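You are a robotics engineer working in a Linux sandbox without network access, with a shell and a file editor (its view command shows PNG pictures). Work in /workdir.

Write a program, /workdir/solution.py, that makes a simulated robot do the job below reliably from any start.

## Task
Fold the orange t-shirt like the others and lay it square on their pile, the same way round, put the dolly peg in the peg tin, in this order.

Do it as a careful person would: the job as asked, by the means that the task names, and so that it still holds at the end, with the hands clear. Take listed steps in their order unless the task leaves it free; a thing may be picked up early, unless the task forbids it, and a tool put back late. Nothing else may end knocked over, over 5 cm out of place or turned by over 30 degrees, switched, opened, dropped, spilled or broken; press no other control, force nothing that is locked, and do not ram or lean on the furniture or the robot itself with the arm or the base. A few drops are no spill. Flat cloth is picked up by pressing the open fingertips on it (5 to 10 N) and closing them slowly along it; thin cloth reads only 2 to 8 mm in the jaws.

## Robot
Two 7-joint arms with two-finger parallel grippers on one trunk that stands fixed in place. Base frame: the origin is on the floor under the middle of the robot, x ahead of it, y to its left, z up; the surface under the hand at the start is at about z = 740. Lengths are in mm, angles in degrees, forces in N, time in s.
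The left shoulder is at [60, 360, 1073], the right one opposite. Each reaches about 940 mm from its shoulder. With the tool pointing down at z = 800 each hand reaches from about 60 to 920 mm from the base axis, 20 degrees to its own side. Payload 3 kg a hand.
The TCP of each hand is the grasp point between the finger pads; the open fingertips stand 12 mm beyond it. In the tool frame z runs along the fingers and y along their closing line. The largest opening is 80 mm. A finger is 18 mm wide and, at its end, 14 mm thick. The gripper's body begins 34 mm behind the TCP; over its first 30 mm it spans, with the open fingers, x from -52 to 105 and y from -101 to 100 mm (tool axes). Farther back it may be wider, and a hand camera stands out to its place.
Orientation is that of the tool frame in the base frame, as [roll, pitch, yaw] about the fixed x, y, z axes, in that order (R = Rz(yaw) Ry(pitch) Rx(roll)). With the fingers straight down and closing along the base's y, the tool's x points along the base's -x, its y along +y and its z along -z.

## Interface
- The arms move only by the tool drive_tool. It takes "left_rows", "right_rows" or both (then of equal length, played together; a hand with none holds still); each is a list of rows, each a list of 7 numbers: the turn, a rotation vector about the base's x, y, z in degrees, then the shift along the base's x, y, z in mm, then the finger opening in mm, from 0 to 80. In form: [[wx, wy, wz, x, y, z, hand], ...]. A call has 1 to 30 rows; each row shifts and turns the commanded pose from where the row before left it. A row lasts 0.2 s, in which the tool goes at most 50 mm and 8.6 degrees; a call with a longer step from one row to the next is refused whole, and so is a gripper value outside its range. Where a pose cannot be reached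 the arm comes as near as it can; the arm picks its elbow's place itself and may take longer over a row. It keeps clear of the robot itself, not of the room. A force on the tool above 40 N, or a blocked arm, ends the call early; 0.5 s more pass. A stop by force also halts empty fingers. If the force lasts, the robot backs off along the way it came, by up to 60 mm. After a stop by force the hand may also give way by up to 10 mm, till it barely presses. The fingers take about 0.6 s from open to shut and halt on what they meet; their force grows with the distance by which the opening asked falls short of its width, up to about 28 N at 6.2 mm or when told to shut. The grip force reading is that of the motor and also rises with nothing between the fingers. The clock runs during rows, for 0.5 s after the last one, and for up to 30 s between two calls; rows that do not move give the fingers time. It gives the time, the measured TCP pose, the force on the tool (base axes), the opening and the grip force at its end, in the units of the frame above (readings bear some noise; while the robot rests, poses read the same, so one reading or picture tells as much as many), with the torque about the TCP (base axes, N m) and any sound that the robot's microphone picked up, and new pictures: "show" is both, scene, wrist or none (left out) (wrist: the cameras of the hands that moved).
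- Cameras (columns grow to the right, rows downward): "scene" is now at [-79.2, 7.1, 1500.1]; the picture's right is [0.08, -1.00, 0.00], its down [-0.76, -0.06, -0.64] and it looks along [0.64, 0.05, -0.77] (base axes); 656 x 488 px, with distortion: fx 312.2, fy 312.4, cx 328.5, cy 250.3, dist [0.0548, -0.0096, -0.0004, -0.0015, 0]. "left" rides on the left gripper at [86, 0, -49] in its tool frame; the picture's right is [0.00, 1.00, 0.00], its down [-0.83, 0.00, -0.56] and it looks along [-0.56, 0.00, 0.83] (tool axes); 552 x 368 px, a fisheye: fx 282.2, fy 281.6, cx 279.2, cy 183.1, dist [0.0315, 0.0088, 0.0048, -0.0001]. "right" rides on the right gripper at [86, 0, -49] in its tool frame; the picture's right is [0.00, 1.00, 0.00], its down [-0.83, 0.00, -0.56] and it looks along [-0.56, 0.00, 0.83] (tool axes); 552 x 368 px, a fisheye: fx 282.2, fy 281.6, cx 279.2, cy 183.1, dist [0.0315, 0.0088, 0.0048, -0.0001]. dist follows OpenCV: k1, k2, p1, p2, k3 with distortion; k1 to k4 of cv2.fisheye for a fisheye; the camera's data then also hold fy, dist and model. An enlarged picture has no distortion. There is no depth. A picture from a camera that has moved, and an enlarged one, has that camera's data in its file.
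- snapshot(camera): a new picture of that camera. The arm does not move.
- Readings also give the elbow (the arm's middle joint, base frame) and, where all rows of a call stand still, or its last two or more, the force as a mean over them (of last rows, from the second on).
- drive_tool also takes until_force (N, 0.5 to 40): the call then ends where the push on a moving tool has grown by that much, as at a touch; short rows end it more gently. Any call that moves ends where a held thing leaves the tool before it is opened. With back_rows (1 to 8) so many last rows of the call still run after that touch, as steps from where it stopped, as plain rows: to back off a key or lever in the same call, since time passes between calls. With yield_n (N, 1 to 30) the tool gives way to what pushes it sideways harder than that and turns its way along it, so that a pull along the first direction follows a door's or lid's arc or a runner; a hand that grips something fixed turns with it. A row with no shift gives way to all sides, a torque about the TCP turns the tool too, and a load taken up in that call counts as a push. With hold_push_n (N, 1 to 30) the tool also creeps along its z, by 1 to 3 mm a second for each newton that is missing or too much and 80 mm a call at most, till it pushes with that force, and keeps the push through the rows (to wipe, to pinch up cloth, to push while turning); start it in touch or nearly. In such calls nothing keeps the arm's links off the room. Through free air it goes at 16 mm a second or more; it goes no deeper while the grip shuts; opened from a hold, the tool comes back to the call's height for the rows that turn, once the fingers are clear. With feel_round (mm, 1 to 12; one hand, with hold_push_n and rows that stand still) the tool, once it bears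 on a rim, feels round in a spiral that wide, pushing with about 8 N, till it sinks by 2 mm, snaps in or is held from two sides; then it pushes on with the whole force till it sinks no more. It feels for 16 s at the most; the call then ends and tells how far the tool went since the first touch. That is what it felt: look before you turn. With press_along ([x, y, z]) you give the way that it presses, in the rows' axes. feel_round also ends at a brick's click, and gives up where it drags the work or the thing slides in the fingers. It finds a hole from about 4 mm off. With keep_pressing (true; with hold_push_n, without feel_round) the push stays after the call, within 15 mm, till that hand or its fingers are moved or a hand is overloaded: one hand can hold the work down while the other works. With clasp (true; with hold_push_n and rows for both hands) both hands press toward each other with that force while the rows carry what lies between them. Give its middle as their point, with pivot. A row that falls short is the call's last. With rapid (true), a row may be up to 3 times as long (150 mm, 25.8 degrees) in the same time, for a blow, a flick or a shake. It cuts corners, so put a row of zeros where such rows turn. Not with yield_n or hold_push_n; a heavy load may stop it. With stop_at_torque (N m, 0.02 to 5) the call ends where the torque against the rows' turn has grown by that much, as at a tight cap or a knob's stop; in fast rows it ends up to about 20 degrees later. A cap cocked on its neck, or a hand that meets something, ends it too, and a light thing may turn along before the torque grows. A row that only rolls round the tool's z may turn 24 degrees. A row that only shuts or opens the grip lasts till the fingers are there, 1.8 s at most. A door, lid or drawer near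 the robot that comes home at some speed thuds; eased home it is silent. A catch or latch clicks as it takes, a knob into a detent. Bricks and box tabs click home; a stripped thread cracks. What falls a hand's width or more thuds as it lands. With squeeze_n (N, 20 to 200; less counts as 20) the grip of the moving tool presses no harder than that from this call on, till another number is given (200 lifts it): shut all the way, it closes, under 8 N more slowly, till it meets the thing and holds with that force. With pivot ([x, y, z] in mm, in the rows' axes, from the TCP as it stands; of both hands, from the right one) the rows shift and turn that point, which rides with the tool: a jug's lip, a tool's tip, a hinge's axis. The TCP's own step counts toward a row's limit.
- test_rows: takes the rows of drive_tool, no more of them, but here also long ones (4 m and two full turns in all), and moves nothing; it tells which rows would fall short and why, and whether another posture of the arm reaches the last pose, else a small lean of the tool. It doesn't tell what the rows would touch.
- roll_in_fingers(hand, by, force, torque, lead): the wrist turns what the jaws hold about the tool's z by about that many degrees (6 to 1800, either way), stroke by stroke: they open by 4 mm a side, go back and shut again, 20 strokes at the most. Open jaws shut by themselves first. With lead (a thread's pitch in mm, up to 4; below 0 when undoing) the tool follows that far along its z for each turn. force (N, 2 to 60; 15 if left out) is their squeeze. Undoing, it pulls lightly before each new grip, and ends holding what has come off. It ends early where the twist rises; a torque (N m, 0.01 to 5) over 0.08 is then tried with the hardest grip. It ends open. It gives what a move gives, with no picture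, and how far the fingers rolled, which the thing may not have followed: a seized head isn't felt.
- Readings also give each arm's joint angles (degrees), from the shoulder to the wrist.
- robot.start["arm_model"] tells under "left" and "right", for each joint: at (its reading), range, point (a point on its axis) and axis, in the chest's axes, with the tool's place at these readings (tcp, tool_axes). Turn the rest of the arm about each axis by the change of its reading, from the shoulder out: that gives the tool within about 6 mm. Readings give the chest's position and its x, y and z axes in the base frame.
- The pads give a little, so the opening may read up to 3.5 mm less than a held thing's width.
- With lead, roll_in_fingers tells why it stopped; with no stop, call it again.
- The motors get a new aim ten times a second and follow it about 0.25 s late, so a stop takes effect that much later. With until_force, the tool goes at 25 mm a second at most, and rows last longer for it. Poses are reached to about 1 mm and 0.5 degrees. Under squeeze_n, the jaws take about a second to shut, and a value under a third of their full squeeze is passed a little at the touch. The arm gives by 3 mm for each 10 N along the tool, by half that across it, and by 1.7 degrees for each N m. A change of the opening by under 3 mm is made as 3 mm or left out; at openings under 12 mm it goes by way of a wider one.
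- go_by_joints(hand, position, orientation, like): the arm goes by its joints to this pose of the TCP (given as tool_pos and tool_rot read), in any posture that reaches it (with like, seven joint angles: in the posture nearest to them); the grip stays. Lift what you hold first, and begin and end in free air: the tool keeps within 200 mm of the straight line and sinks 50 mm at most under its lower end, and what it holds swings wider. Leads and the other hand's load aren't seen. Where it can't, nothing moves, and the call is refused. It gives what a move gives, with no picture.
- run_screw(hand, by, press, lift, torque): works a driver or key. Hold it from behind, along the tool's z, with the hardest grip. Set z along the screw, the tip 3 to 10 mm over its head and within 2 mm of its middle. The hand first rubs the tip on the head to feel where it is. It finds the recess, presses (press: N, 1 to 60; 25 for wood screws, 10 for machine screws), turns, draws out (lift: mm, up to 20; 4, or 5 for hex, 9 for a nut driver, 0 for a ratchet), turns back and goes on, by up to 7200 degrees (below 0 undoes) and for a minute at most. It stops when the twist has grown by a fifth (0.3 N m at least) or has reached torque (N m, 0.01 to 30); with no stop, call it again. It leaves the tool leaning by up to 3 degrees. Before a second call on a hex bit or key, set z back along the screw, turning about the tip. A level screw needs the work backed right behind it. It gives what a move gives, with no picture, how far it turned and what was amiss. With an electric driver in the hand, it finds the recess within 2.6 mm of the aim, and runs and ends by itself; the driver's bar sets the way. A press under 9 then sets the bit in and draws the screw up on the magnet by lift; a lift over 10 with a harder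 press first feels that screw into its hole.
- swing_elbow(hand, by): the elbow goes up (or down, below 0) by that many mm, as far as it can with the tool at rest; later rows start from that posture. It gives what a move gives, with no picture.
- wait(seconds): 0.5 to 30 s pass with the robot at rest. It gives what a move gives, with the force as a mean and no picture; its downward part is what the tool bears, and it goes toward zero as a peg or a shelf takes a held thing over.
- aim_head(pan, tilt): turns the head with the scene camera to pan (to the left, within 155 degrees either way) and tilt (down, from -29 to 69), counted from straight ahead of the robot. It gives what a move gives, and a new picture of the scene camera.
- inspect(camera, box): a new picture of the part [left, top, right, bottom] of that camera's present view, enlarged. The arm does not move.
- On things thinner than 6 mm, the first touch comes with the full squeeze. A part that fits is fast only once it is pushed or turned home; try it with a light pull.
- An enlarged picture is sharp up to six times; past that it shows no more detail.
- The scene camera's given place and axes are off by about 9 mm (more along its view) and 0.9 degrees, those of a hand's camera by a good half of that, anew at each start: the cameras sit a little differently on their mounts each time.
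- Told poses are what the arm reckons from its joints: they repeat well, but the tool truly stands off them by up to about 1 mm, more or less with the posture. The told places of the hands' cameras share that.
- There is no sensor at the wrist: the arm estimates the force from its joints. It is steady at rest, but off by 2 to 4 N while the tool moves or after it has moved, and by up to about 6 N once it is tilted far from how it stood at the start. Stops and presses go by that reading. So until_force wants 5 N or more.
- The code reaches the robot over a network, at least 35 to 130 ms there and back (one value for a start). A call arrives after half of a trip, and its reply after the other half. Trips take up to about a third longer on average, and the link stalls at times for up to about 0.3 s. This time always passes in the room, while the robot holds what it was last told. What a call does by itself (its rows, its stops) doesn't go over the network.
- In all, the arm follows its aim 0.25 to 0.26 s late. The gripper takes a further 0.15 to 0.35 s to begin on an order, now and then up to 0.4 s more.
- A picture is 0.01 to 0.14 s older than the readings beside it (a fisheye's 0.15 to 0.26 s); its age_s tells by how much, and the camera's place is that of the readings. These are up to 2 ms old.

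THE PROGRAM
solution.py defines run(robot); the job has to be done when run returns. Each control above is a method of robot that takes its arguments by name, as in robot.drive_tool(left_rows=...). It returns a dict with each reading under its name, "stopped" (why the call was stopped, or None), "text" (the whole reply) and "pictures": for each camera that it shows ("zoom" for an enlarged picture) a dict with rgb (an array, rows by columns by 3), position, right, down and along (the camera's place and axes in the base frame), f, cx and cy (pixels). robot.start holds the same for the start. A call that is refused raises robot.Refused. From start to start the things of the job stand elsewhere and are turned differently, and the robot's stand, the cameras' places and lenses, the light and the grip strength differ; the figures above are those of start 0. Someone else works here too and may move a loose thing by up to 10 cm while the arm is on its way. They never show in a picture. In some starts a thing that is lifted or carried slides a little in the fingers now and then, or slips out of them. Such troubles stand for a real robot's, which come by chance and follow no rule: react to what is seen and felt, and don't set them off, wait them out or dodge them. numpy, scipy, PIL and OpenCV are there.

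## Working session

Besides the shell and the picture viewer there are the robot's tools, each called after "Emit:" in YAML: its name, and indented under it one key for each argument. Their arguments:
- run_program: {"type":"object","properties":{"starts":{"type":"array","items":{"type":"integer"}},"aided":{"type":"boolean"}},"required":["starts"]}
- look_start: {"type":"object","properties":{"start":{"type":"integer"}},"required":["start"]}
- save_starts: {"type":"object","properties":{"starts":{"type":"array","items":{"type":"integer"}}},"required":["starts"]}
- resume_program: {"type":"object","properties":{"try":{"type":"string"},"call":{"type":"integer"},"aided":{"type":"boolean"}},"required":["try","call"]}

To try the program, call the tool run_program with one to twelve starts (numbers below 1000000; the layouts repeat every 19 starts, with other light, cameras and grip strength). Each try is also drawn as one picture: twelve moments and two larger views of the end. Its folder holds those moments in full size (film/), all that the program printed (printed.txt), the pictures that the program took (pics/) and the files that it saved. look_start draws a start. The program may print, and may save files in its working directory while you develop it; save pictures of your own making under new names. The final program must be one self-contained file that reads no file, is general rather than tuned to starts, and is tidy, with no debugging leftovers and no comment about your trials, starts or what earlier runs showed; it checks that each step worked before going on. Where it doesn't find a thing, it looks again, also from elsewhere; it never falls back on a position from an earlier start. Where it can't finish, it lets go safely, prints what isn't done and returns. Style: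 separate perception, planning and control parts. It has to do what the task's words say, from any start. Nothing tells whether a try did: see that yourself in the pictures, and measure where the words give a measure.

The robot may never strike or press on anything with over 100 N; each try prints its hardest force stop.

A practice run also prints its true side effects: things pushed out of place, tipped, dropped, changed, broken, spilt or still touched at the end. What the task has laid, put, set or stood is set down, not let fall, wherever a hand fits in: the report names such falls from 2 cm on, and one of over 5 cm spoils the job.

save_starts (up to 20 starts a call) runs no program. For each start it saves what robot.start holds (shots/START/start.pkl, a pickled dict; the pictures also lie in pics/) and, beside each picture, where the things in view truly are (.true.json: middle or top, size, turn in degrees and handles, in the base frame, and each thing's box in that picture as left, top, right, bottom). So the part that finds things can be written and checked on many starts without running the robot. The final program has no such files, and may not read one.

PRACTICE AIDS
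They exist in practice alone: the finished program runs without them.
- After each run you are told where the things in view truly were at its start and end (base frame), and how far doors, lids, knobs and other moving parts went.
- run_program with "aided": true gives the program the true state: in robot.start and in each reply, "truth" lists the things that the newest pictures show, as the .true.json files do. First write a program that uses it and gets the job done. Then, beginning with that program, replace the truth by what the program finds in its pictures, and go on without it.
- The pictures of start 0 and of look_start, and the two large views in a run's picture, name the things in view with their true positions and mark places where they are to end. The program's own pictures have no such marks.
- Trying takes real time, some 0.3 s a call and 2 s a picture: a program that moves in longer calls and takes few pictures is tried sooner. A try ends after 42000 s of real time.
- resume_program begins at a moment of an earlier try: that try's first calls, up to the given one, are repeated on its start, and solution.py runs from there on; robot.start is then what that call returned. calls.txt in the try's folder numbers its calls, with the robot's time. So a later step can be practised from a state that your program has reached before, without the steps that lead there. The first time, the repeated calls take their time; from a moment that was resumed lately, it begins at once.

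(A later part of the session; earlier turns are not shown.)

```bash
cd /workdir && cat src/d1_arms.py
```

```text
# ======================================================================================
# Control
# ======================================================================================

class Arms:
    """Moves the hands through poses and works their fingers."""

    def __init__(self, robot):
        self.robot, self.reading = robot, robot.start
        self.jaws = dict.fromkeys(HANDS, OPEN)

    def pose(self, hand):
        point = np.array(self.reading[hand + '_tool_pos'], float)
        axes = Rotation.from_euler('xyz', self.reading[hand + '_tool_rot'], degrees=True).as_matrix()
        up = -axes[:, 2]
        pose = make_pose(point, point[2], 0.0, unit(heading(up)) * heading((up[2], length(up[:2]))))
        pose[3] = within_wrist(hand, point, -heading(tool_axes(pose).T @ axes[:, 0]))
        return pose

    def opening(self, hand):
        return self.reading[hand + '_opening']

    def holds(self, hand):
        return self.jaws[hand] == 0 and self.opening(hand) > 0.6

    def drive(self, steps, **options):
        """Play each hand's steps (turn, shift and opening); a stop that was not asked for is a setback."""
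        for first in range(0, len(next(iter(steps.values()))), 30):
            rows = {hand + '_rows': np.array(steps[hand][first:first + 30], float).tolist() for hand in steps}
            try:
                self.reading = self.robot.drive_tool(**rows, **options)
            except self.robot.Refused as refusal:
                raise Setback(f'a move was refused: {refusal}') from refusal
            if self.reading['stopped']:
                if 'until_force' in options:
                    return
                raise Setback(self.reading['stopped'])

    def follow(self, ways, step=45.0, rest=0, **options):
        """Move the hands together, each through its list of poses."""
        now = {hand: self.pose(hand) for hand in ways}
        steps = {hand: [] for hand in ways}
        for goals in zip(*ways.values()):
            changes = {hand: goal - now[hand] for hand, goal in zip(ways, goals)}
            count = 1 + int(max(max(length(d[:3]) / step, length(d[3:]) / 7.0) for d in changes.values()))
            for hand, _ in itertools.product(ways, range(count)):
                then = now[hand] + changes[hand] / count
                turn = Rotation.from_matrix(tool_axes(then) @ tool_axes(now[hand]).T).as_rotvec(degrees=True)
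                steps[hand].append([*turn, *(then - now[hand])[:3], self.jaws[hand]])
                now[hand] = then
        self.drive({hand: steps[hand] + [[0.0] * 6 + [self.jaws[hand]]] * rest for hand in ways}, **options)

    def arrive(self, goals, tolerance):
        """See that the hands are at their poses; a move that fell short is taken up again."""
        for _ in range(3):
            if all(length((self.pose(hand) - goal)[:3]) < tolerance for hand, goal in goals.items()):
                return
            self.follow({hand: [goal] for hand, goal in goals.items()})
        raise Setback('a hand does not get to its place')

    def carry(self, ways, **options):
        """Follow the ways with something in each hand, and see that it is still there."""
        ways = {hand: [eased(hand, pose) for pose in way] for hand, way in ways.items()}
        self.follow(ways, **options)
        if not all(map(self.holds, ways)):
            raise Setback('what was held has slipped out of the fingers')
        if 'until_force' not in options:
            self.arrive({hand: way[-1] for hand, way in ways.items()}, 15.0)

    def rise(self, hands, z):
        poses = {hand: eased(hand, at_height(self.pose(hand), z)) for hand in hands if self.pose(hand)[2] < z - 10}
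        if len(poses) == 2:
            poses = parted(poses, 70.0, shift=10.0)
        if poses:
            self.follow({hand: [pose] for hand, pose in poses.items()})

    def swing(self, hand, pose):
        """Take a hand through free air by its joints, which also brings its elbow back up."""
        angles = Rotation.from_matrix(tool_axes(pose)).as_euler('xyz', degrees=True)
        try:
            self.reading = self.robot.go_by_joints(hand=hand, position=pose[:3].tolist(), orientation=angles.tolist(),
                                                   like=[float(angle) for angle in posture(hand, pose)[0]])
        except self.robot.Refused:
            self.follow({hand: [eased(hand, between) for between in np.linspace(self.pose(hand), pose, 6)]})
        if self.reading['stopped']:
            raise Setback(self.reading['stopped'])

    def travel(self, goals, **options):
        """Bring empty hands to poses, over all that stands on the table; an idle hand makes way."""
        places = {hand: PARKING[hand] for hand in HANDS if not self.holds(hand)}
        places.update(goals)
        above = {hand: eased(hand, at_height(pose, max(pose[2], TRAVEL_Z))) for hand, pose in places.items()
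                 if length(at_height(pose - self.pose(hand), 0)) > 60}
        if len(above) == 2:
            above = parted(above, 70.0, shift=10.0)
        self.rise(above, TRAVEL_Z)
        self.rise(places, HOP_Z)
        for hand in sorted(above, key=lambda hand: -arm_gap({hand: above[hand], OTHER[hand]: self.pose(OTHER[hand])})):
            self.swing(hand, above[hand])
        if goals:
            self.follow({hand: [eased(hand, at_height(goal, max(goal[2], z))) for z in (HOP_Z, min(goal[2] + 18, HOP_Z), 0)]
                         for hand, goal in goals.items()}, **options)
            self.arrive(goals, 12.0)

    def pinch(self, pinches, thickness=0.0):
        """Press the open fingers on the cloth and shut them along it."""
        self.jaws.update({hand: pinch.width for hand, pinch in pinches.items()})
        self.travel({hand: at_height(pinch.pose, pinch.pose[2] + 6 + thickness) for hand, pinch in pinches.items()})
        self.jaws.update(dict.fromkeys(pinches, 0.0))
        self.drive({hand: [[0.0] * 6 + [pinch.width]] * int(4 + thickness / 3)
                    + [[0, 0, 0, *pinch.slide / 5, 0, pinch.width * left / 5] for left in (4, 3, 2, 1, 0)]
                    + [[0.0] * 7] * 2 for hand, pinch in pinches.items()}, hold_push_n=7)

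    def pinch_both(self, plans, thickness=0.0):
        """Try pairs of pinches till both hands hold the cloth."""
        for pinches in plans:
            self.pinch({hand: pinch for hand, pinch in pinches.items() if not self.holds(hand)}, thickness=thickness)
            if all(map(self.holds, HANDS)):
                return
        raise Setback('the shirt could not be pinched with both hands')

    def release(self, directions, width=28.0):
        """Open the fingers a little and draw them off the cloth, each hand in its direction."""
        self.jaws.update(dict.fromkeys(directions, width))
        self.drive({hand: [[0.0] * 6 + [width]] for hand in directions})
        self.follow({hand: [eased(hand, self.pose(hand) + make_pose(on * unit(direction), up, 0.0))
                            for on, up in ((12, 4), (24, 24), (24, 68))] for hand, direction in directions.items()})


class Eyes:
    """Takes pictures with the hands' cameras."""

    # Camera places from which the two hands survey the table: x, y to the hand's side, height, yaw, lean.
    SURVEY = ((330, 280, 400, 40, 0), (430, 300, 480, 0, 24), (500, 500, 520, 90, 24),
              (640, 420, 420, 130, 12), (600, 290, 580, 175, 24))

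    def __init__(self, arms):
        self.arms = arms
        self.mounts, self.table_tints = {}, {}

    def survey(self):
        """Look over the whole table from several places; this also tells how the cameras sit."""
        shots = {hand: [] for hand in HANDS}
        self.arms.jaws = dict.fromkeys(HANDS, OPEN)
        for x, y, height, yaw, lean in self.SURVEY:
            self.arms.travel({hand: camera_pose((x, y * side), height, -yaw * side, lean)
                              for hand, side in SIDE.items()}, rest=2, show='wrist')
            for hand in HANDS:
                shots[hand].append((self.arms.reading['pictures'][hand], self.arms.pose(hand)))
        sights = []
        for hand in HANDS:
            self.mounts[hand] = find_mount(shots[hand])
            views = [View(picture, pose, self.mounts[hand]) for picture, pose in shots[hand]]
            if hand not in self.table_tints:
                self.table_tints[hand] = find_table_tint(views)
            sights += [Sight(view, self.table_tints[hand], TableMap.GRID, TABLE) for view in views]
        return TableMap(sights)

    def look(self, hand, point, radius, z, height=520.0):
        """An enlarged picture of the surroundings of a point, taken from above and laid on the level z."""
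        self.arms.jaws[hand] = OPEN
        self.arms.travel({hand: plan_look(hand, point, height, self.arms.pose(hand)[3])})
        return self.glance(hand, point, radius, z)

    def glance(self, hand, point, radius, z):
        """The same from where the hand is."""
        pose, mount = self.arms.pose(hand), self.mounts[hand]
        picture = self.arms.robot.inspect(camera=hand, box=picture_box(pose, point, radius))['pictures']['zoom']
        grid = Grid(point - 1.2 * radius, point + 1.2 * radius, 1.0)
        return Sight(View(picture, pose, mount), self.table_tints[hand], grid, z)


class Bench:
    """What all steps share: the robot, the map of the table and the lane where there is room to work."""

    def __init__(self, robot):
        self.arms = Arms(robot)
        self.eyes = Eyes(self.arms)
        self.table = self.eyes.survey()
        self.lane = plan_lane(self.table)

    @contextmanager
    def trying(self):
        """After a setback within this block the hands are emptied and the job goes on below it."""
        try:
            yield
        except Setback as setback:
            print(f'Setback: {setback}')
            self.let_go()

    def let_go(self):
        """Set down in the lane whatever the hands hold, and lift them off."""
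        arms = self.arms
        poses = {hand: arms.pose(hand) for hand in HANDS if arms.holds(hand)}
        if poses:
            middle = np.mean(list(poses.values()), 0)
            shift = self.lane.to_table((300, 0)) - middle[:2]
            with suppress(Setback):
                if middle[2] > TABLE + 45:
                    arms.follow({hand: [eased(hand, make_pose(pose[:2] + share * shift, z, pose[3]))
                                        for share, z in ((0, max(pose[2], HOP_Z)), (1, HOP_Z), (1, TABLE + 30))]
                                 for hand, pose in poses.items()})
            with suppress(Setback):
                arms.release(dict.fromkeys(poses, self.lane.angle), width=50.0)
        arms.jaws = dict.fromkeys(HANDS, 50.0)
```

```bash
cd /workdir && cat src/e1_unfold.py
```

```text
class Spreading:
    """Takes the shirt out of its heap and lays it flat and face down along the lane."""

    HANG_Z, HOLD_Z = TABLE + 550.0, TABLE + 480.0

    def __init__(self, bench):
        self.bench, self.arms, self.eyes, self.table = bench, bench.arms, bench.eyes, bench.table
        self.finder = LieFinder()

    @property
    def lane(self):
        return self.bench.lane

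    def open_up(self, heap):
        self.fetch(heap)
        self.hang_by_far_ends(self.look(), self.lane.to_table((400, 40)))

    def run(self):
        """Gives the spread cloth and its frame, which runs from the collar to the hem."""
        for turn, allowed in enumerate(np.linspace(0.06, 0.08, 12)):
            with self.bench.trying():
                cloth = self.look()
                lie, misfit = self.finder.fit(cloth, creased=False)
                if misfit < allowed and not cloth.print_shows and abs(wrap(lie.angle - self.lane.angle, 180)) < 20:
                    collar = collar_of(cloth, lie)[0].origin
                    return cloth, Frame(collar, heading((lie.x, lie.y) - collar))
                if misfit > 0.06:
                    creased = self.finder.fit(cloth, creased=True)
                    lie, misfit = creased if creased[1] < misfit - 0.015 else (lie, misfit)
                if misfit > 0.2 or turn % 5 == 4 or not self.lay_again(cloth, lie):
                    self.hang_by_far_ends(cloth, cloth.middle + 600 * unit(90 - 100 * turn))
        raise Setback('the shirt does not come to lie flat')

    def look(self):
        """The shirt in the lane; if it lies elsewhere it is fetched first."""
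        middle = self.lane.to_table((SHIRT_LENGTH / 2, 0))
        for _ in range(3):
            sight = self.eyes.look('right', middle, 330, TABLE + 5)
            self.table.update(sight)
            self.bench.lane = plan_lane(self.table)
            with suppress(Setback):
                cloth = Cloth(sight)
                if length(cloth.middle - middle) < 200:
                    return cloth
            self.fetch(self.eyes.survey().find_shirt())
        raise Setback('the shirt does not come to lie in the lane')

    def lay_again(self, cloth, lie):
        """Lift the shirt by its shoulders or its hem and lay it down in the direction that puts its back on top."""
        shoulders, hem = shoulder_holds(cloth, lie), hem_holds(cloth, lie)
        for holds, order, away in ((shoulders, 1, False), (hem, 1, True), (shoulders, -1, True), (hem, -1, False)):
            for left, right in (edges[::order] for edges in holds):
                turn = wrap(heading(left.point - right.point) - 90 - self.lane.angle)
                plans = abs(turn) < 110 and plan_two_pinches((left, right), self.table, swivel=45)
                if plans:
                    self.arms.pinch_both(plans)
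                    self.lay(away)
                    return True
        return False

    def fetch(self, point):
        """Lift the heap by its top, or flat cloth by a pinch, and draw it out along the lane."""
        hand = 'left' if point[1] > 0 else 'right'
        for attempt in range(4):
            cloth = Cloth(self.eyes.look(hand, point, 200, TABLE + 50, height=400))
            point = cloth.middle if attempt == 0 else cloth.innermost()
            pose = eased(hand, make_pose(point, TABLE + 56, 0.0))
            if attempt < 2:
                self.arms.jaws[hand] = 40.0
                self.arms.travel({hand: pose})
                self.arms.jaws[hand] = 0.0
                self.arms.follow({hand: [pose]}, rest=1)
            else:
                self.arms.pinch({hand: Pinch(at_height(pose, TABLE + 12), np.zeros(2), 50.0, 0.0)}, thickness=45)
            if self.arms.holds(hand):
                break
        yaw = self.lane.angle - 90 * SIDE[hand]
        first = make_pose(self.lane.to_table((-20, 40 * SIDE[hand])), TABLE + 440, yaw)
        last = make_pose(self.lane.to_table((380, 40 * SIDE[hand])), TABLE + 55, yaw)
        self.arms.carry({hand: [at_height(pose, TABLE + 440), first]}, rest=2)
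        self.arms.carry({hand: plan_drawing(first, last)})
        self.arms.release({hand: self.lane.angle}, width=60.0)

    def take_tip(self, hand, cloth, away_from):
        for tip in cloth.tips(away_from)[:4]:
            for depth in (28, 40):
                pinch = plan_pinch(hand, tip, depth, self.table, self.arms.pose(hand)[3], swivel=90)
                if pinch:
                    self.arms.pinch({hand: pinch}, thickness=2)
                    if self.arms.holds(hand):
                        return
        raise Setback('no tip of the shirt could be pinched')

    def hang_by_far_ends(self, cloth, away_from):
        """Hang the shirt from a tip in the right hand, draw it out, take its other end with the left and lay it."""
        self.take_tip('right', cloth, away_from)
        pose = self.arms.pose('right')
        first = make_pose(self.lane.to_table((250, 180)), self.HANG_Z, pose[3])
        last = make_pose(self.lane.to_table((150, -320)), TABLE + 230, pose[3])
        self.arms.carry({'right': [at_height(pose, TABLE + 200), first]}, rest=3)
        self.arms.carry({'right': plan_drawing(first, last)})
        cloth = Cloth(self.eyes.look('left', self.lane.to_table((220, 90)), 240, TABLE + 8, height=420))
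        self.take_tip('left', cloth, last[:2])
        self.lay(away=True)

    def stretch(self, along):
        """Lift the shirt with both hands and pull it taut between them; gives the pair of poses at that span."""
        poses = {hand: self.arms.pose(hand) for hand in HANDS}
        across = (poses['left'] - poses['right'])[:2]
        turn = wrap(self.lane.angle + 90 - heading(across))
        pair = Pair(self.lane, {hand: poses[hand][3] + turn for hand in HANDS}, max(length(across) - 15, 190.0))
        lifted, held = pair.at(max(along, 140), TABLE + 270), pair.at(along, self.HOLD_Z)
        self.arms.carry({hand: [at_height(poses[hand], poses[hand][2] + 70), lifted[hand], held[hand]]
                         for hand in HANDS})
        self.arms.carry({hand: [pose] for hand, pose in pair._replace(span=520).at(along, self.HOLD_Z).items()},
                        step=6, until_force=5)
        return pair._replace(span=length((self.arms.pose('left') - self.arms.pose('right'))[:2]) - 18)

    def lay(self, away):
        """Lay the shirt down with both hands while going away from the robot or toward it."""
        first, last = plan_laying_away(self.stretch(40), self.table) if away else plan_laying_toward(self.stretch(250))
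        self.arms.carry({hand: plan_drawing(first[hand], plan_letting_go(hand, last[hand], self.table))
                         for hand in HANDS})
        self.arms.release(dict.fromkeys(HANDS, self.lane.angle + (0 if away else 180)))
```

```bash
cd /workdir && cat src/b4_slab.py src/c2_fold.py
```

```text
class Slab:
    """Something oblong as seen from above: its frame lies at its middle, with x along its straight sides."""

    def __init__(self, outline, about=None):
        middle, sides, angle = cv2.minAreaRect(outline.astype(np.float32))
        about = angle + 90 * (sides[1] > sides[0]) if about is None else about
        frame = Frame(np.array(middle), about + wrap(angle - about, 90))
        local = frame.from_table(outline)
        flanks = local[np.abs(local[:, 0]) < local[:, 0].max() - 35]
        if len(flanks) > 40:
            slopes = [stats.siegelslopes(*flanks[flanks[:, 1] * side > 0][::3].T[::-1])[0] for side in (1, -1)]
            frame = Frame(frame.origin, frame.angle + heading((1.0, np.mean(slopes))))
            local = frame.from_table(outline)
        self.outline = outline
        self.frame = Frame(frame.to_table((local.min(0) + local.max(0)) / 2), frame.angle)
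        self.size = np.ptp(local, axis=0)
        self.fullness = cv2.contourArea(outline.astype(np.float32)) / self.size.prod()

    def bulge(self):
        """The most by which a part of either side, or of the end that x points away from, stands out of the rest."""
        grid = Grid(-self.size / 2, self.size / 2, 1.0)
        mask = grid.fill(self.frame.from_table(self.outline))
        return max(np.median(side.argmax(0)) for side in (mask, mask[::-1], mask.T))

    def collar(self, direction=1):
        """The collar at the end toward which x points, or at the other end, and how far the outline is off it."""
        end = self.frame.to_table((direction * self.size[0] / 2, 0))
        return find_collar(self.outline, Frame(end, self.frame.angle + 90 + 90 * direction))

    def collar_first(self):
        return self if self.collar()[1] < self.collar(-1)[1] else Slab(self.outline, self.frame.angle + 180)


def creased_share(cloth, slab):
    """The share of a folded shirt's top, away from its collar, print and rim, that shows sharp shadows."""
    light = np.log(cloth.sight.rgb[..., 0].astype(np.float32) + 6)
    sharp = ndimage.gaussian_gradient_magnitude(light, 2.0) > 0.035
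    neck = slab.frame.to_table((slab.size[0] / 2, 0))
    plain = (depth_inside(cloth.sight.orange, cloth.grid) > 14) & (length(cloth.grid.points - neck) > 95)
    return (sharp & plain).sum() / (plain.sum() + 1)


def faults_of_fold(cloth, slab, pile):
    """In what a folded shirt is unlike those on the pile."""
    collar, miss = slab.collar()
    checks = {'its size is wrong': np.all(np.abs(slab.size - pile.size - 6) < 18),
              'it is not square': slab.fullness > 0.8,
              'something sticks out': slab.bulge() < 15,
              'its collar is not in the middle': miss < 7 and abs(slab.frame.from_table(collar.origin)[1]) < 20,
              'its front is not on top': cloth.print_shows,
              'it is not smooth': creased_share(cloth, slab) < 0.05}
    return [fault for fault, fine in checks.items() if not fine]


def edge_offset(slab, pile):
    """The most by which a corner of a slab lies off the pile's edges."""
    corners = np.array([(1, 1), (1, -1), (-1, -1), (-1, 1)]) / 2
    return np.abs(pile.frame.from_table(slab.frame.to_table(corners * slab.size)) - corners * pile.size).max()


def find_peg(masks, ground, grid):
    """The dolly peg: in one of the masks of wood, a thing of its length and width with its ground all round it."""
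    found = []
    for wood in masks:
        for part in blobs(ndimage.binary_closing(wood, np.ones((int(6 / grid.cell) | 1,) * 2)), grid, 500):
            middle, sides, angle = cv2.minAreaRect(grid.points[part].astype(np.float32))
            around = ground[np.abs(depth_inside(~part, grid) - 12) < 4].mean()
            unlike = abs(max(sides) - PEG_LENGTH) / 30 + abs(min(sides) - PEG_WIDTH) / 20 + 2 * (1 - around)
            if unlike < 1.3:
                found.append((unlike, Frame(np.array(middle), angle + 90 * (sides[1] > sides[0]))))
    if not found:
        raise Setback('the dolly peg is not in sight')
    return min(found, key=lambda option: option[0])[1]


def lies_in(peg, tin):
    ends = peg.to_table([(-PEG_LENGTH / 2, 0), (PEG_LENGTH / 2, 0)])
    return np.all(np.abs(tin.frame.from_table(ends)) < tin.size / 2)


def is_in_place(tin, sight):
    """Whether a close view shows the tin's yellow where the tin was seen before, and not beside it."""
    beyond = (np.abs(tin.frame.from_table(sight.grid.points[sight.yellow])) - tin.size / 2).max(-1)
    return (beyond < 0).sum() > 1500 and (beyond > 6).sum() < 150


Flap = namedtuple('Flap', 'edge target arch')
FLAP_DEPTH = 24.0


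def sleeve_end(points, beyond):
    """Where the sleeve reaches out farthest, in points along and out from the shirt's middle."""
    along, out = points.T
    return points[np.argmax(out - 2 * np.maximum(np.abs(along - 112) - 20, 0) - 1e3 * (out < beyond))]


def plan_flap(outline, frame, side, half_width, flat):
    """What is to be turned onto the shirt's back next on one side: the hem's corner, the sleeve or nothing.

    Flat is the outline, in the shirt's frame, from before any of it was turned over.
    """
    points = frame.from_table(outline) * (1, side)
    along, out = points.T
    hem = along[np.abs(out) < 60].max(initial=0)
    if out[along > hem - 70].max(initial=0) > half_width + 20:
        corner = points[np.argmax(along + out)]
        tip = points[np.argmax(out - 5 * np.abs(along - corner[0] + 22))]
        place, reach, crease = hem - 22, HEM[1], half_width - V['hem']
    elif out[along < 200].max(initial=0) > half_width + 30:
        tip = sleeve_end(points, half_width + 28)
        place, reach = sleeve_end(flat * (1, side), half_width + 28)
        place, reach, crease = place - V['shift'], min(reach, tip[1] + 35), half_width - V['sleeve']
    else:
        return None
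    swing = reach - FLAP_DEPTH - crease
    target = frame.to_table((place, side * (crease - swing)))
    return Flap(Edge(frame.to_table(tip * (1, side)), frame.angle - 90 * side), target, 0.65 * swing)


def plan_arch(first, last, arch, count=7):
    """A way over half an ellipse."""
    return [first + (last - first) * (1 - cos) / 2 + (0, 0, arch * sin, 0, 0, 0)
            for cos, sin in unit(np.linspace(0, 180, count + 1)[1:]).T]


def plan_flap_hand(flap, depth, table, yaws):
    """The hand that turns a flap over most easily, its pinch and the pose at which it lets go."""
    options = []
    for hand in HANDS:
        pinch = plan_pinch(hand, flap.edge, depth, table, yaws[hand], swivel=60)
        if pinch:
            inward = unit(flap.edge.inward)
            swivel = wrap(heading(pinch.slide) - flap.edge.inward)
            target = flap.target - (depth - FLAP_DEPTH) * inward
            wanted = make_pose(target, TABLE + 38, pinch.pose[3] - swivel, 10 * inward)
            last = plan_letting_go(hand, wanted, table)
            options.append((pinch.cost + 1.5 * length(last - wanted), hand, pinch, last))
    if not options:
        raise Setback('no hand gets at the side of the shirt')
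    return min(options, key=lambda option: option[0])[1:]


def shoulder_edges(strip):
    """The edges beside the collar of a shirt whose sides are folded in, the left one first."""
    along, across = strip.frame.from_table(strip.outline).T
    edges = []
    for side in (1, -1):
        y = side * (reach_out(strip.outline, strip.frame, along.min() + 40, side) - 20)
        edges.append(Edge(strip.frame.to_table((along[np.abs(across - y) < 3].min(), y)), strip.frame.angle))
    return sorted(edges, key=lambda edge: -edge.point[1])


def plan_halving(strip, poses, table, pull=60.0):
    """The hands' ways: they pull the shirt toward its collar, then carry the shoulders over to just beyond the hem."""
    frame, end = strip.frame, strip.size[0] / 2
    along, aside = frame.from_table(np.mean([pose[:2] for pose in poses.values()], 0))
    hem_middle = np.mean([side * reach_out(strip.outline, frame, end - 30, side) for side in (1, -1)])
    ways = {hand: [] for hand in HANDS}
    for share, z in ((0, 45), (0.07, 85), (0.25, 140), (0.51, 180), (0.77, 140), (0.96, 75), (1, 38)):
        shift = turned(share * np.array([V['over'] - 2 * along, hem_middle - aside]) - (pull, 0), frame.angle)
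        level = {hand: make_pose(pose[:2] + shift, TABLE + z, pose[3]) for hand, pose in poses.items()}
        for hand, pose in parted(level, 18.0, lean=3.0).items():
            ways[hand].append(plan_letting_go(hand, pose, table))
    return ways


def plan_drawing_up(first, shirt, pile, side):
    """The way on which a hand lifts the folded shirt's edge over the pile and draws the rest up after it."""
    end = pile.to_table(shirt.from_table(first[:2]) - (0, 13 * side))
    yaw, way = first[3] + wrap(pile.angle - shirt.angle), length(first[:2] - end)
    return [make_pose(end + (first[:2] - end) * left / way, PILE_TOP + z, yaw)
            for left, z in ((way + 10, 28), (way - 5, 68), (130, 68), (90, 58), (12, 58), (0, 30))]


def plan_peg_grips(hand, peg, floor, table):
    """The poses in which a hand can hold a peg that lies on a floor, by how the peg then sits in the fingers."""
    grips = {}
    for flip, pitch, roll in itertools.product((0, 180), range(-30, 31, 6), (-18, 18, -12, 12, -6, 6, 0)):
        lean = pitch * unit(peg.angle) + roll * unit(peg.angle + 90)
        z = floor + 13.5 + 0.4 * abs(roll) + 0.08 * abs(pitch)
        pose = make_pose(peg.origin, z, within_wrist(hand, peg.origin, peg.angle + flip), lean)
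        pose[:2] += (z - floor - PEG_WIDTH / 2) * np.radians(lean)
        if in_reach(hand, pose) and (table is None or is_clear(pose, PEG_OPENING, table)):
            twist = abs(pose[3] - yaw_middle(hand, pose))
            grips[flip, pitch] = abs(pitch) / 2 + 2 * abs(roll) + 0.03 * twist, pose
    return grips


def plan_peg_move(peg, tin, table):
    """A hand and its poses to take the peg and to set it down: in the tin, or else where the other hand gets at it."""
    def moves(hand, places, floor, obstacles):
        takes = plan_peg_grips(hand, peg, TABLE, table)
        for extra, place in places:
            for sit, (cost, pose) in plan_peg_grips(hand, place, floor, obstacles).items():
                if sit in takes:
                    yield extra + cost + takes[sit][0], hand, takes[sit][1], pose

    in_tin = [(abs(turn), Frame(tin.origin, tin.angle + flip + turn)) for flip in (0, 180) for turn in (-15, 0, 15)]
    options = [move for hand in HANDS for move in moves(hand, in_tin, TIN_FLOOR, None)]
    if not options:
        points = Grid((350, -400), (800, 400), 20.0).points.reshape(-1, 2)
        reach = np.max([length(points - SHOULDER[hand][:2]) for hand in HANDS], 0)
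        cost = 3 * np.maximum(150 - table.room(points), 0) + np.maximum(reach - 720, 0)
        spot = points[np.argmin(cost + 0.1 * length(points - peg.origin))]
        between = [(0.1 * abs(wrap(angle - peg.angle)), Frame(spot, angle)) for angle in range(0, 360, 30)]
        if length(spot - peg.origin) > 40:
            options = [move for hand in HANDS for move in moves(hand, between, TABLE, table)]
    if not options:
        raise Setback('no hand gets at both the peg and its tin')
    return min(options, key=lambda option: option[0])[1:]


def plan_peg_way(first, last, table):
    """A low way from over one pose to over another, rising only over what is taller than the tin."""
    way = []
    for pose in np.linspace(first, last, 14):
        ends = pose[:2] + np.outer((-1, 0, 1), PEG_LENGTH / 2 * unit(pose[3]))
        blocked = table.clearance(ends, tall=True).min() < 15
        way.append(at_height(pose, pose[2] + (THING_HEIGHT + 10 if blocked else 38)))
    return way
```

```bash
cd /workdir && cat src/e2_fold.py; cat dev/hook.py dev/t7.py dev/mk.sh dev/fold.sh dev/sum.sh dev/key.py dev/pick.py dev/ed.py
```

```text
class Folding:
    """Folds the spread shirt to the size of those on the pile: both sides onto its back, then in half."""

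    def __init__(self, bench, pile):
        self.bench, self.arms, self.eyes, self.table = bench, bench.arms, bench.eyes, bench.table
        self.pile = pile

    def run(self, cloth, frame):
        """Gives the frame of the folded shirt, with x toward its collar."""
        strip = self.fold_sides(cloth, frame)
        if np.any(np.abs(strip.size - (SHIRT_LENGTH, self.pile.size[1])) > 30) or strip.fullness < 0.82:
            raise Setback("the shirt's sides are not folded in straight")
        self.halve(strip)
        return Frame(strip.frame.to_table((strip.size[0] / 3, 0)), strip.frame.angle)

    def fold_sides(self, cloth, frame):
        half_width, flat = self.pile.size[1] / 2, frame.from_table(cloth.outline)
        for side, other_half in ((1, HEM[1] - 4), (-1, half_width - V['hem'] + 3)):
            for _ in range(4):
                skew = side * (other_half - reach_out(cloth.outline, frame, 370, -side))
                frame = Frame(frame.origin, frame.angle + heading((370, skew)))
                flap = plan_flap(cloth.outline, frame, side, half_width, flat)
                if not flap:
                    break
                with self.bench.trying():
                    self.turn_over(flap)
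                cloth = Cloth(self.eyes.look('right', frame.to_table((SHIRT_LENGTH / 2, 0)), 280, TABLE + 8))
                collar, miss = find_collar(cloth.outline, frame)
                if miss > 8:
                    raise Setback('the shirt has been dragged out of shape')
                frame = Frame(collar.origin, frame.angle)
        return Slab(cloth.outline, frame.angle)

    def turn_over(self, flap):
        for depth in FLAP_DEPTH + np.array([0, 8, 16]):
            yaws = {hand: self.arms.pose(hand)[3] for hand in HANDS}
            hand, pinch, last = plan_flap_hand(flap, depth, self.table, yaws)
            self.arms.pinch({hand: pinch}, thickness=2)
            if self.arms.holds(hand):
                self.arms.carry({hand: plan_arch(self.arms.pose(hand), last, flap.arch)})
                self.arms.release({hand: flap.edge.inward}, width=25.0)
                return
        raise Setback('a side of the shirt could not be pinched')

    def halve(self, strip):
        """Carry the shoulders over to the hem with both hands."""
        self.arms.pinch_both(plan_two_pinches(shoulder_edges(strip), self.table, swivel=0, tilt=4.0), thickness=3)
        self.arms.carry(plan_halving(strip, {hand: self.arms.pose(hand) for hand in HANDS}, self.table))
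        self.arms.release(dict.fromkeys(HANDS, strip.frame.angle), width=25.0)


class Stacking:
    """Slides the folded shirt beside the pile, draws it up onto the pile by its edge and squares it there."""

    GAP, ALL_LAYERS = 100.0, 5.8

    def __init__(self, bench):
        self.bench, self.arms, self.eyes, self.table = bench, bench.arms, bench.eyes, bench.table
        point = self.table.find_pile()
        self.hand = 'left' if point[1] > 0 else 'right'
        self.pile = self.look_at_pile(point)

    def look_at_pile(self, point):
        sight = self.eyes.look(self.hand, point, 230, PILE_TOP - 4, height=440)
        return Slab(find_blob(sight.green, sight.grid, (25e3, 7e4), 'the pile of shirts')).collar_first()

    def look_at_shirt(self, frame, floor):
        """The folded shirt near a frame, which has to be as neat as the others."""
        cloth = Cloth(self.eyes.look(self.hand, frame.origin, 200, floor + 14, height=440))
        shirt = Slab(cloth.outline, frame.angle)
        faults = faults_of_fold(cloth, shirt, self.pile)
        if faults:
            raise Setback('the shirt is not folded neatly: ' + ', '.join(faults))
        return shirt

    def run(self, frame):
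        shirt = self.look_at_shirt(frame, TABLE)
        self.pile = pile = self.look_at_pile(self.pile.frame.origin)
        side = np.sign(pile.frame.from_table(shirt.frame.origin)[1])
        beside = Frame(pile.frame.to_table((0, side * (pile.size[1] + self.GAP))), pile.frame.angle)
        for depth in (44, 54, 62):
            shirt = self.align(shirt, beside, TABLE, (8, 25, 4))
            if self.draw_up(shirt, side, depth):
                break
            shirt = self.look_at_shirt(shirt.frame, TABLE)
        else:
            raise Setback('the folded shirt could not be pinched through all its layers')
        shirt = self.align(self.look_at_shirt(pile.frame, PILE_TOP), pile.frame, PILE_TOP, (7, 7, 3))
        if edge_offset(shirt, pile) > 22:
            raise Setback('the shirt does not lie square on the pile')

    def align(self, shirt, goal, floor, tolerance):
        """Slide the shirt till it lies within a tolerance along, across and in angle."""
        for _ in range(3):
            off = [*goal.from_table(shirt.frame.origin), wrap(shirt.frame.angle - goal.angle)]
            if np.all(np.abs(off) < tolerance):
                break
            shirt = self.look_at_shirt(self.slide(shirt.frame, goal, floor), floor)
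        return shirt

    def slide(self, now, goal, floor):
        """Press the open fingers on the folded shirt and push it over a floor; gives where it should then lie."""
        hand, turn = self.hand, np.clip(wrap(goal.angle - now.angle), -100, 100)
        then = Frame(goal.origin, now.angle + turn)
        first, last = (frame.to_table((-12, 0)) for frame in (now, then))
        middle = (yaw_middle(hand, first) + yaw_middle(hand, last) - turn) / 2
        yaw = middle + wrap(now.angle + 90 - middle, 180)
        self.arms.jaws[hand] = OPEN
        self.arms.travel({hand: eased(hand, make_pose(first, floor + 26, yaw))})
        self.arms.drive({hand: [[0.0] * 6 + [OPEN]] * 8}, hold_push_n=8)
        self.arms.follow({hand: [make_pose(last, min(self.arms.pose(hand)[2], floor + 21), yaw + turn)]},
                         step=20, rest=1, hold_push_n=8)
        return then

    def draw_up(self, shirt, side, depth):
        """Pinch the side that faces the pile and, if all layers are in the fingers, draw the shirt onto the pile."""
        hand, frame = self.hand, shirt.frame
        spot = frame.to_table((-14, -side * (reach_out(shirt.outline, frame, -14, -side) - depth)))
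        closing = frame.angle + 90 * side
        flip = min((-90, 90), key=lambda flip: abs(wrap(closing + flip - yaw_middle(hand, spot))))
        self.arms.pinch({hand: make_pinch(hand, spot, closing, flip, 0, width=depth + 16.0, tilt=7.5)}, thickness=6)
        whole = self.arms.opening(hand) > self.ALL_LAYERS
        if whole:
            self.arms.carry({hand: plan_drawing_up(self.arms.pose(hand), frame, self.pile.frame, side)}, step=30)
        self.arms.release({hand: closing + 180}, width=40.0)
        return whole


class PegPutting:
    """Puts the dolly peg in its tin."""

    def __init__(self, bench):
        self.bench, self.arms, self.eyes, self.table = bench, bench.arms, bench.eyes, bench.table

    def run(self):
        for attempt in range(4):
            with self.bench.trying():
                if attempt:
                    self.table = self.eyes.survey()
                self.work(self.table.find_peg(), self.table.find_tin())
                return
        raise Setback('the dolly peg is not in its tin')

    def work(self, peg_place, tin_place):
        """Move the peg till it is seen lying in the tin."""
        for _ in range(6):
            tin, peg = self.look_at_tin(tin_place), self.look_at_peg(peg_place)
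            if lies_in(peg, tin):
                return
            hand, take, put = plan_peg_move(peg, tin.frame, self.table)
            with self.bench.trying():
                self.take(hand, take)
                self.bring(hand, take, put, tin)
            peg_place, tin_place = self.arms.pose(hand)[:2], tin.frame.origin
        raise Setback('the dolly peg does not come to lie in its tin')

    def look(self, point, z):
        sight = self.eyes.look('left' if point[1] > 0 else 'right', point, 190, z, height=380)
        self.table.update(sight)
        return sight

    def look_at_tin(self, point):
        sight = self.look(point, TIN_RIM)
        return Slab(find_blob(sight.yellow, sight.grid, (6e3, 4e4), 'the peg tin'))

    def look_at_peg(self, point):
        sight = self.look(point, TABLE + PEG_WIDTH / 2)
        masks = [sight.wood & (sight.greenness < limit) for limit in (0.13, 0.10, 0.08)]
        peg = find_peg(masks, sight.bare | sight.yellow, sight.grid)
        self.table.leave_out(peg.to_table([(-70, -28), (70, -28), (70, 28), (-70, 28)]))
        return peg

    def take(self, hand, pose):
        self.arms.jaws[hand] = PEG_OPENING
        self.arms.travel({hand: at_height(pose, pose[2] + 34)})
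        self.arms.follow({hand: [pose]}, step=6, until_force=8)
        self.arms.jaws[hand] = 0.0
        self.arms.drive({hand: [[0.0] * 7]})
        if abs(self.arms.opening(hand) - PEG_WIDTH) > 7:
            self.open_and_rise(hand)
            raise Setback('the fingers have missed the peg')

    def bring(self, hand, first, last, tin):
        """Carry the peg to a pose and set it down; if that is in the tin and the tin has gone, carry it back."""
        self.arms.carry({hand: plan_peg_way(first, last, self.table)})
        if length(last[:2] - tin.frame.origin) < 30:
            if not is_in_place(tin, self.eyes.glance(hand, tin.frame.origin, 130, TIN_RIM)):
                first, last = last, first
                self.arms.carry({hand: plan_peg_way(first, last, self.table)})
        self.arms.follow({hand: [last]}, step=6, until_force=6)
        self.open_and_rise(hand)

    def open_and_rise(self, hand):
        self.arms.jaws[hand] = PEG_WIDTH + 14
        self.arms.drive({hand: [[0, 0, 0, 0, 0, up, self.arms.jaws[hand]] for up in (0, 0, 20, 45)]})


def put_shirt_on_pile(bench):
    """Spread, fold and stack the shirt; whenever the outcome is not neat, begin again from where it lies."""
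    stacking, spreading = Stacking(bench), Spreading(bench)
    with bench.trying():
        spreading.open_up(bench.table.find_shirt())
    for _ in range(V['attempts']):
        with bench.trying():
            stacking.run(Folding(bench, stacking.pile).run(*spreading.run()))
            return
    raise Setback('the orange shirt does not lie neatly folded on the pile')


def run(robot):
    try:
        bench = Bench(robot)
    except Setback as setback:
        print(f'Not done: neither the shirt nor the peg, because {setback}')
        return
    for step in (put_shirt_on_pile, lambda bench: PegPutting(bench).run()):
        try:
            step(bench)
        except Setback as setback:
            bench.let_go()
            print(f'Not done: {setback}')
    with suppress(Setback):
        bench.arms.travel({})
# ---- dev hooks
import pickle, time, traceback
LOG = open('log.txt', 'w'); T0 = time.time(); PICS = []
np.set_printoptions(precision=1, suppress=True, linewidth=200)
def log(*a):
    print(*a, file=LOG, flush=True)
def R(x):
    return np.round(np.asarray(x, float)).astype(int).tolist()
_drive = Arms.drive
def drive(self, steps, **o):
    try:
        _drive(self, steps, **o)
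    finally:
        r = self.reading
        who = [f.name for f in traceback.extract_stack()[-7:-1] if f.name not in ('follow', 'run', '<module>', 'wrapped')][-3:]
        log('t=%.0f/%.0f' % (r['t'], time.time() - T0), '.'.join(who), *['%s%s f%s w%.1f g%.0f' % (h[0], R(self.pose(h)), R(r[h + '_contact_force']), r[h + '_opening'], r[h + '_gripper_force']) for h in steps], (r['stopped'] or '')[:110])
Arms.drive = drive
_follow = Arms.follow
def follow(self, ways, **o):
    _follow(self, ways, **o)
    for h, w in ways.items():
        e = self.pose(h) - w[-1]
        if np.abs(e).max() > 8 and 'until_force' not in o: log('  SHORT', h, R(e), R(self.reading[h + '_joint angles']), 'gap %.0f' % arm_gap({h: self.pose(h) for h in HANDS}), [l[:200] for l in self.reading['text'].split(chr(10)) if 'short' in l or 'row' in l][:1])
Arms.follow = follow
class Spy:
    def __init__(self, robot): self._r = robot; self.truth = None; self.n = 0
    def __getattr__(self, k):
        f = getattr(self._r, k)
        if k in ('start', 'Refused'): return f
        def wrapped(**kw):
            try: r = f(**kw); self.n += 1
            except self._r.Refused as e: log('  REFUSED', k, str(e)[:250]); raise
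            if k == 'inspect': self.truth = r.get('truth')
            return r
        return wrapped
def flush():
    if PICS:
        s, im = PICS[-1]
        cv2.imwrite('o%02d.jpg' % len(PICS), im.transpose(1, 0, 2)[::-1, ::-1, ::-1])
def draw(points, colour, closed=True):
    s, im = PICS[-1]
    if len(points): cv2.polylines(im, [np.round(s.grid.cells(points)).astype(np.int32)], closed, colour, 2)
    flush()
_look = Eyes.glance
def look(self, hand, point, radius, z, **k):
    s = _look(self, hand, point, radius, z, **k)
    PICS.append((s, s.rgb.copy())); flush()
    t = [t for t in self.arms.robot.truth or [] if 'orange' in t['name']]
    pickle.dump(dict(view=vars(s.view), tint=s.table_tint, point=point, radius=radius, z=z, truth=self.arms.robot.truth), open('o%02d.pkl' % len(PICS), 'wb'))
    log('LOOK', len(PICS), 'call', self.arms.robot.n, *([R(t[0]['own_corners']), R(t[0]['neck']), t[0]['lies_open'], t[0]['top_z']] if t else []))
    if t:
        for p, c in zip(t[0]['own_corners'] + [t[0]['neck']], ((0, 0, 255), (0, 255, 255), (255, 0, 255), (255, 255, 255), (0, 0, 0))):
            draw(np.array(p[:2]) + 5 * unit(np.arange(0, 360, 45)).T, c)
    return s
Eyes.glance = look
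_fit = LieFinder.fit
def fit(self, cloth, creased):
    lie, m = _fit(self, cloth, creased)
    log('  FIT', creased, np.array(lie), '%.2f %.2f misfit %.3f' % (lie.scale_x, lie.scale_y, m), 'area', cloth.area, 'print', cloth.print_shows)
    if creased or m < .15:
        for l in lie.layers(SHIRT): draw(l, (255, 255, 0) if creased else (255, 255, 255))
    return lie, m
LieFinder.fit = fit
_pinch = Arms.pinch
def pinch(self, pinches, **k):
    for p in pinches.values():
        d = p.slide / length(p.slide) * p.width / 2
        draw([p.pose[:2] - d, p.pose[:2] + d], (0, 255, 0))
    _pinch(self, pinches, **k)
Arms.pinch = pinch
_survey = Eyes.survey
def survey(self):
    t = _survey(self)
    log('MOUNTS', {h: np.round(m, 3).tolist() for h, m in self.mounts.items()}, {h: np.round(m.astype(float), 3).tolist() for h, m in self.table_tints.items()})
    pickle.dump([(vars(s.view), s.table_tint) for s in t.sights], open('survey.pkl', 'wb'))
    return t
Eyes.survey = survey
_lane = plan_lane
def plan_lane(table):
    l = _lane(table); log('  LANE', R(l.origin), l.angle)
    im = np.dstack([table.top * 120, table.things * 255, table.GRID.fill(l.to_table(SHIRT * (-1, 1) + (435, 0))) * 255]).astype(np.uint8)
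    cv2.imwrite('map.png', im.transpose(1, 0, 2)[::-1, ::-1])
    return l
def print(*a, file=None, **k):
    import builtins
    builtins.print(*a, file=file, **k)
    if file is None: log('PRINT', *a)
def resumed(robot):
    """A bench rebuilt from the saved calibration whose hand positions match best."""
    import base64, zlib
    b = Bench.__new__(Bench); b.arms = arms = Arms(Spy(robot)); b.eyes = Eyes(arms)
    arms.jaws = {h: 0.0 if arms.opening(h) < 15 else arms.opening(h) if arms.opening(h) < 75 else OPEN for h in HANDS}
    b.table = t = b.eyes.survey()
    t._set_things(t.things & (depth_inside(~ndimage.binary_fill_holes(t.agreed('orange', 0.3)), t.GRID) > 20), t.low)
    b.lane = plan_lane(t)
    return b
_slab = Slab.__init__
def slab(self, outline, about=None):
    _slab(self, outline, about)
    log('  SLAB', R(self.frame.origin), '%.1f' % self.frame.angle, R(self.size), '%.3f' % self.fullness)
    if PICS: draw(self.frame.to_table(self.size / 2 * np.array([(1, 1), (1, -1), (-1, -1), (-1, 1)])), (255, 255, 255))
Slab.__init__ = slab
_flap = plan_flap
def plan_flap(cloth, frame, side, half, flat):
    f = _flap(cloth, frame, side, half, flat)
    draw(frame.to_table([(0, half * side), (430, half * side)]), (0, 255, 255))
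    if f: draw(f.target + 3 * unit(np.arange(0, 360, 45)).T, (0, 255, 0))
    log('  SIDES', R(frame.origin), '%.1f' % frame.angle, [R([reach_out(cloth, frame, s, d) for s in (40, 120, 200, 300, 380)]) for d in (1, -1)], f and (R(frame.from_table(f.edge.point)), R(frame.from_table(f.target))))
    return f
V = dict(over=30, hem=8, sleeve=5, shift=8, attempts=1)
_swing = Arms.swing
def swing(self, hand, pose):
    _swing(self, hand, pose)
    j = np.array(self.reading[hand + '_joint angles']); e = self.pose(hand) - pose
    if np.abs(j - posture(hand, pose)[0]).max() > SWING_LOG or np.abs(e).max() > 4: log('  SWING', hand, 't=%.0f' % self.reading['t'], R(pose), R(e), R(j), R(j - posture(hand, pose)[0]))
Arms.swing = swing
SWING_LOG = 35
_collar = find_collar
def find_collar(outline, rough):
    f, m = _collar(outline, rough); log('  COLLAR', R(f.origin), R(f.angle), '%.1f' % m)
    draw(f.to_table(COLLAR), (0, 255, 255), False)
    return f, m

_faults = faults_of_fold
def faults_of_fold(cloth, slab, pile):
    f = _faults(cloth, slab, pile); c, m = slab.collar()
    log('  FOLD', R(slab.size), 'full %.3f bulge %.0f collar %.1f y%.0f creased %.3f' % (slab.fullness, slab.bulge(), m, slab.frame.from_table(c.origin)[1], creased_share(cloth, slab)),
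        'off', R(pile.frame.from_table(slab.frame.origin)), '%.1f' % wrap(slab.frame.angle - pile.frame.angle), 'edge %.0f' % edge_offset(slab, pile), f)
    return [] if V.get('lax') and slab.fullness > 0.75 else f
def marked(cls, name, before, after):
    g = getattr(cls, name)
    def f(*a, **k):
        if before: log(before)
        r = g(*a, **k)
        if after: log(after)
        return r
    setattr(cls, name, f)
marked(Folding, 'fold_sides', None, 'STRIP'); marked(Stacking, 'run', None, 'STACKED'); marked(PegPutting, 'run', 'PEG', 'PEGDONE')
_run = run
def run(robot):
    k = int(abs(robot.start['pictures']['scene']['position'][0]) * 10 + abs(robot.start['pictures']['scene']['position'][1]) * 10) % 3
    V.update(lax=True, **[dict(hem=6, sleeve=4, shift=0), dict(hem=9, sleeve=6, shift=15), dict(hem=6, sleeve=2, shift=25)][k]); log('VARIANT', V)
    _run(Spy(robot))
cd /workdir; cat src/*.py dev/hook.py $1 > solution.py; python -m py_compile solution.py; date
cd /workdir; for d in $(ls -d runs/$1_* | sort -V); do echo "== $d looks $(grep -c ^LOOK $d/log.txt) $(grep VARIANT $d/log.txt | tr -d "'" | cut -c9-)"; grep -B2 "^STRIP" $d/log.txt | grep SIDES | cut -c20-; grep "SHORT\|REFUSED\|PRINT\|Error\|FOLD\|draw_up.pinch.pinch" $d/log.txt | sed 's/^t=.*draw_up.*f\[.*\] w/  up w/' | cut -c1-${2:-150}; done
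cd /workdir; for d in $(ls -d runs/$1_* | sort -V); do echo "== $d looks $(grep -c ^LOOK $d/log.txt)"; grep "SHORT\|REFUSED\|SWING\|PRINT\|Error\|$2" $d/log.txt | cut -c1-${3:-170}; done
import sys,glob,re,cv2,numpy as np,pickle
# key.py run width [starts]: flat, strip, package, first and last look on the pile (of the last attempt)
run,w=sys.argv[1],int(sys.argv[2]); rows=[]
ds=[f'runs/{run}_start{s}' for s in sys.argv[3:]] or sorted(glob.glob(f'runs/{run}_*'),key=lambda s:int(s.split('start')[1]))
def tile(d,n,half):
    im=cv2.imread(f'{d}/o{n:02d}.jpg') if n else None
    if im is None: return np.zeros((w,w,3),np.uint8)
    f=im.astype(float); m=(f[...,2]>2.2*f[...,0]+10)&(f[...,2]>1.35*f[...,1]); ys,xs=np.nonzero(m)
    c=(float(np.median(xs)),float(np.median(ys))) if len(xs)>500 else (len(im)/2,)*2
    im=cv2.resize(cv2.getRectSubPix(im,(2*half,2*half),c),(w,w),interpolation=cv2.INTER_AREA)
    lab=d.split('start')[1]+':%d'%n
    cv2.putText(im,lab,(3,12),0,0.42,(0,0,0),3);cv2.putText(im,lab,(3,12),0,0.42,(255,255,255),1); return im
for d in ds:
    n=0; k={}
    for l in open(d+'/log.txt'):
        if l.startswith('LOOK'): n=int(l.split()[1])
        if l.startswith('  SIDES') and k.get('last')!='S': k={'FLAT':n,'last':'S'}
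        if l.startswith('  FIT'): k['last']='F'
        if l.strip()=='STRIP': k['STRIP']=n
        if l.startswith('  FOLD'): k.setdefault('PACKAGE',n); k['END']=n
        if 'draw_up.carry' in l: k['UP']=n+1
    rows.append(np.hstack([tile(d,k.get(x),h) for x,h in (('FLAT',280),('STRIP',250),('PACKAGE',160),('UP',160),('END',160))]))
cv2.imwrite('pics/a.png',np.vstack(rows))
import sys,glob,cv2,numpy as np
# pick.py width cols crop run:start:n,n,n ...   (n may be a-b)
w,cols,crop=int(sys.argv[1]),int(sys.argv[2]),float(sys.argv[3]); ims=[]
for a in sys.argv[4:]:
    run,st,ns=a.split(':')
    fs=sorted(glob.glob(f'runs/{int(run):03d}_start{st}/o*.jpg'),key=lambda f:int(f.split('/o')[-1][:-4]))
    idx=[]
    for n in ns.split(','):
        if n.startswith('-'): idx+=list(range(max(len(fs)+int(n),0),len(fs)))
        elif '-' in n: idx+=list(range(int(n.split('-')[0])-1,int(n.split('-')[1])))
        else: idx.append(int(n)-1)
    for i in idx:
        if i>=len(fs): ims.append(np.zeros((w,w,3),np.uint8)); continue
        im=cv2.imread(fs[i]); n=int(len(im)*crop); im=cv2.resize(im[n:len(im)-n,n:len(im)-n],(w,w),interpolation=cv2.INTER_AREA)
        lab=f'{run}:{st}:{i+1}'
        cv2.putText(im,lab,(3,12),0,0.42,(0,0,0),3);cv2.putText(im,lab,(3,12),0,0.42,(255,255,255),1); ims.append(im)
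while len(ims)%cols: ims.append(np.zeros((w,w,3),np.uint8))
cv2.imwrite('pics/a.png',np.vstack([np.hstack(ims[i:i+cols]) for i in range(0,len(ims),cols)]))
def sub(p,a,b):
    p='/workdir/'+p; s=open(p).read(); assert s.count(a)==1,(p,a,s.count(a)); open(p,'w').write(s.replace(a,b))
def between(p,a,b,new):
    p='/workdir/'+p; s=open(p).read(); i=s.index(a); j=s.index(b,i) if b else len(s); open(p,'w').write(s[:i]+new+s[j:])
```

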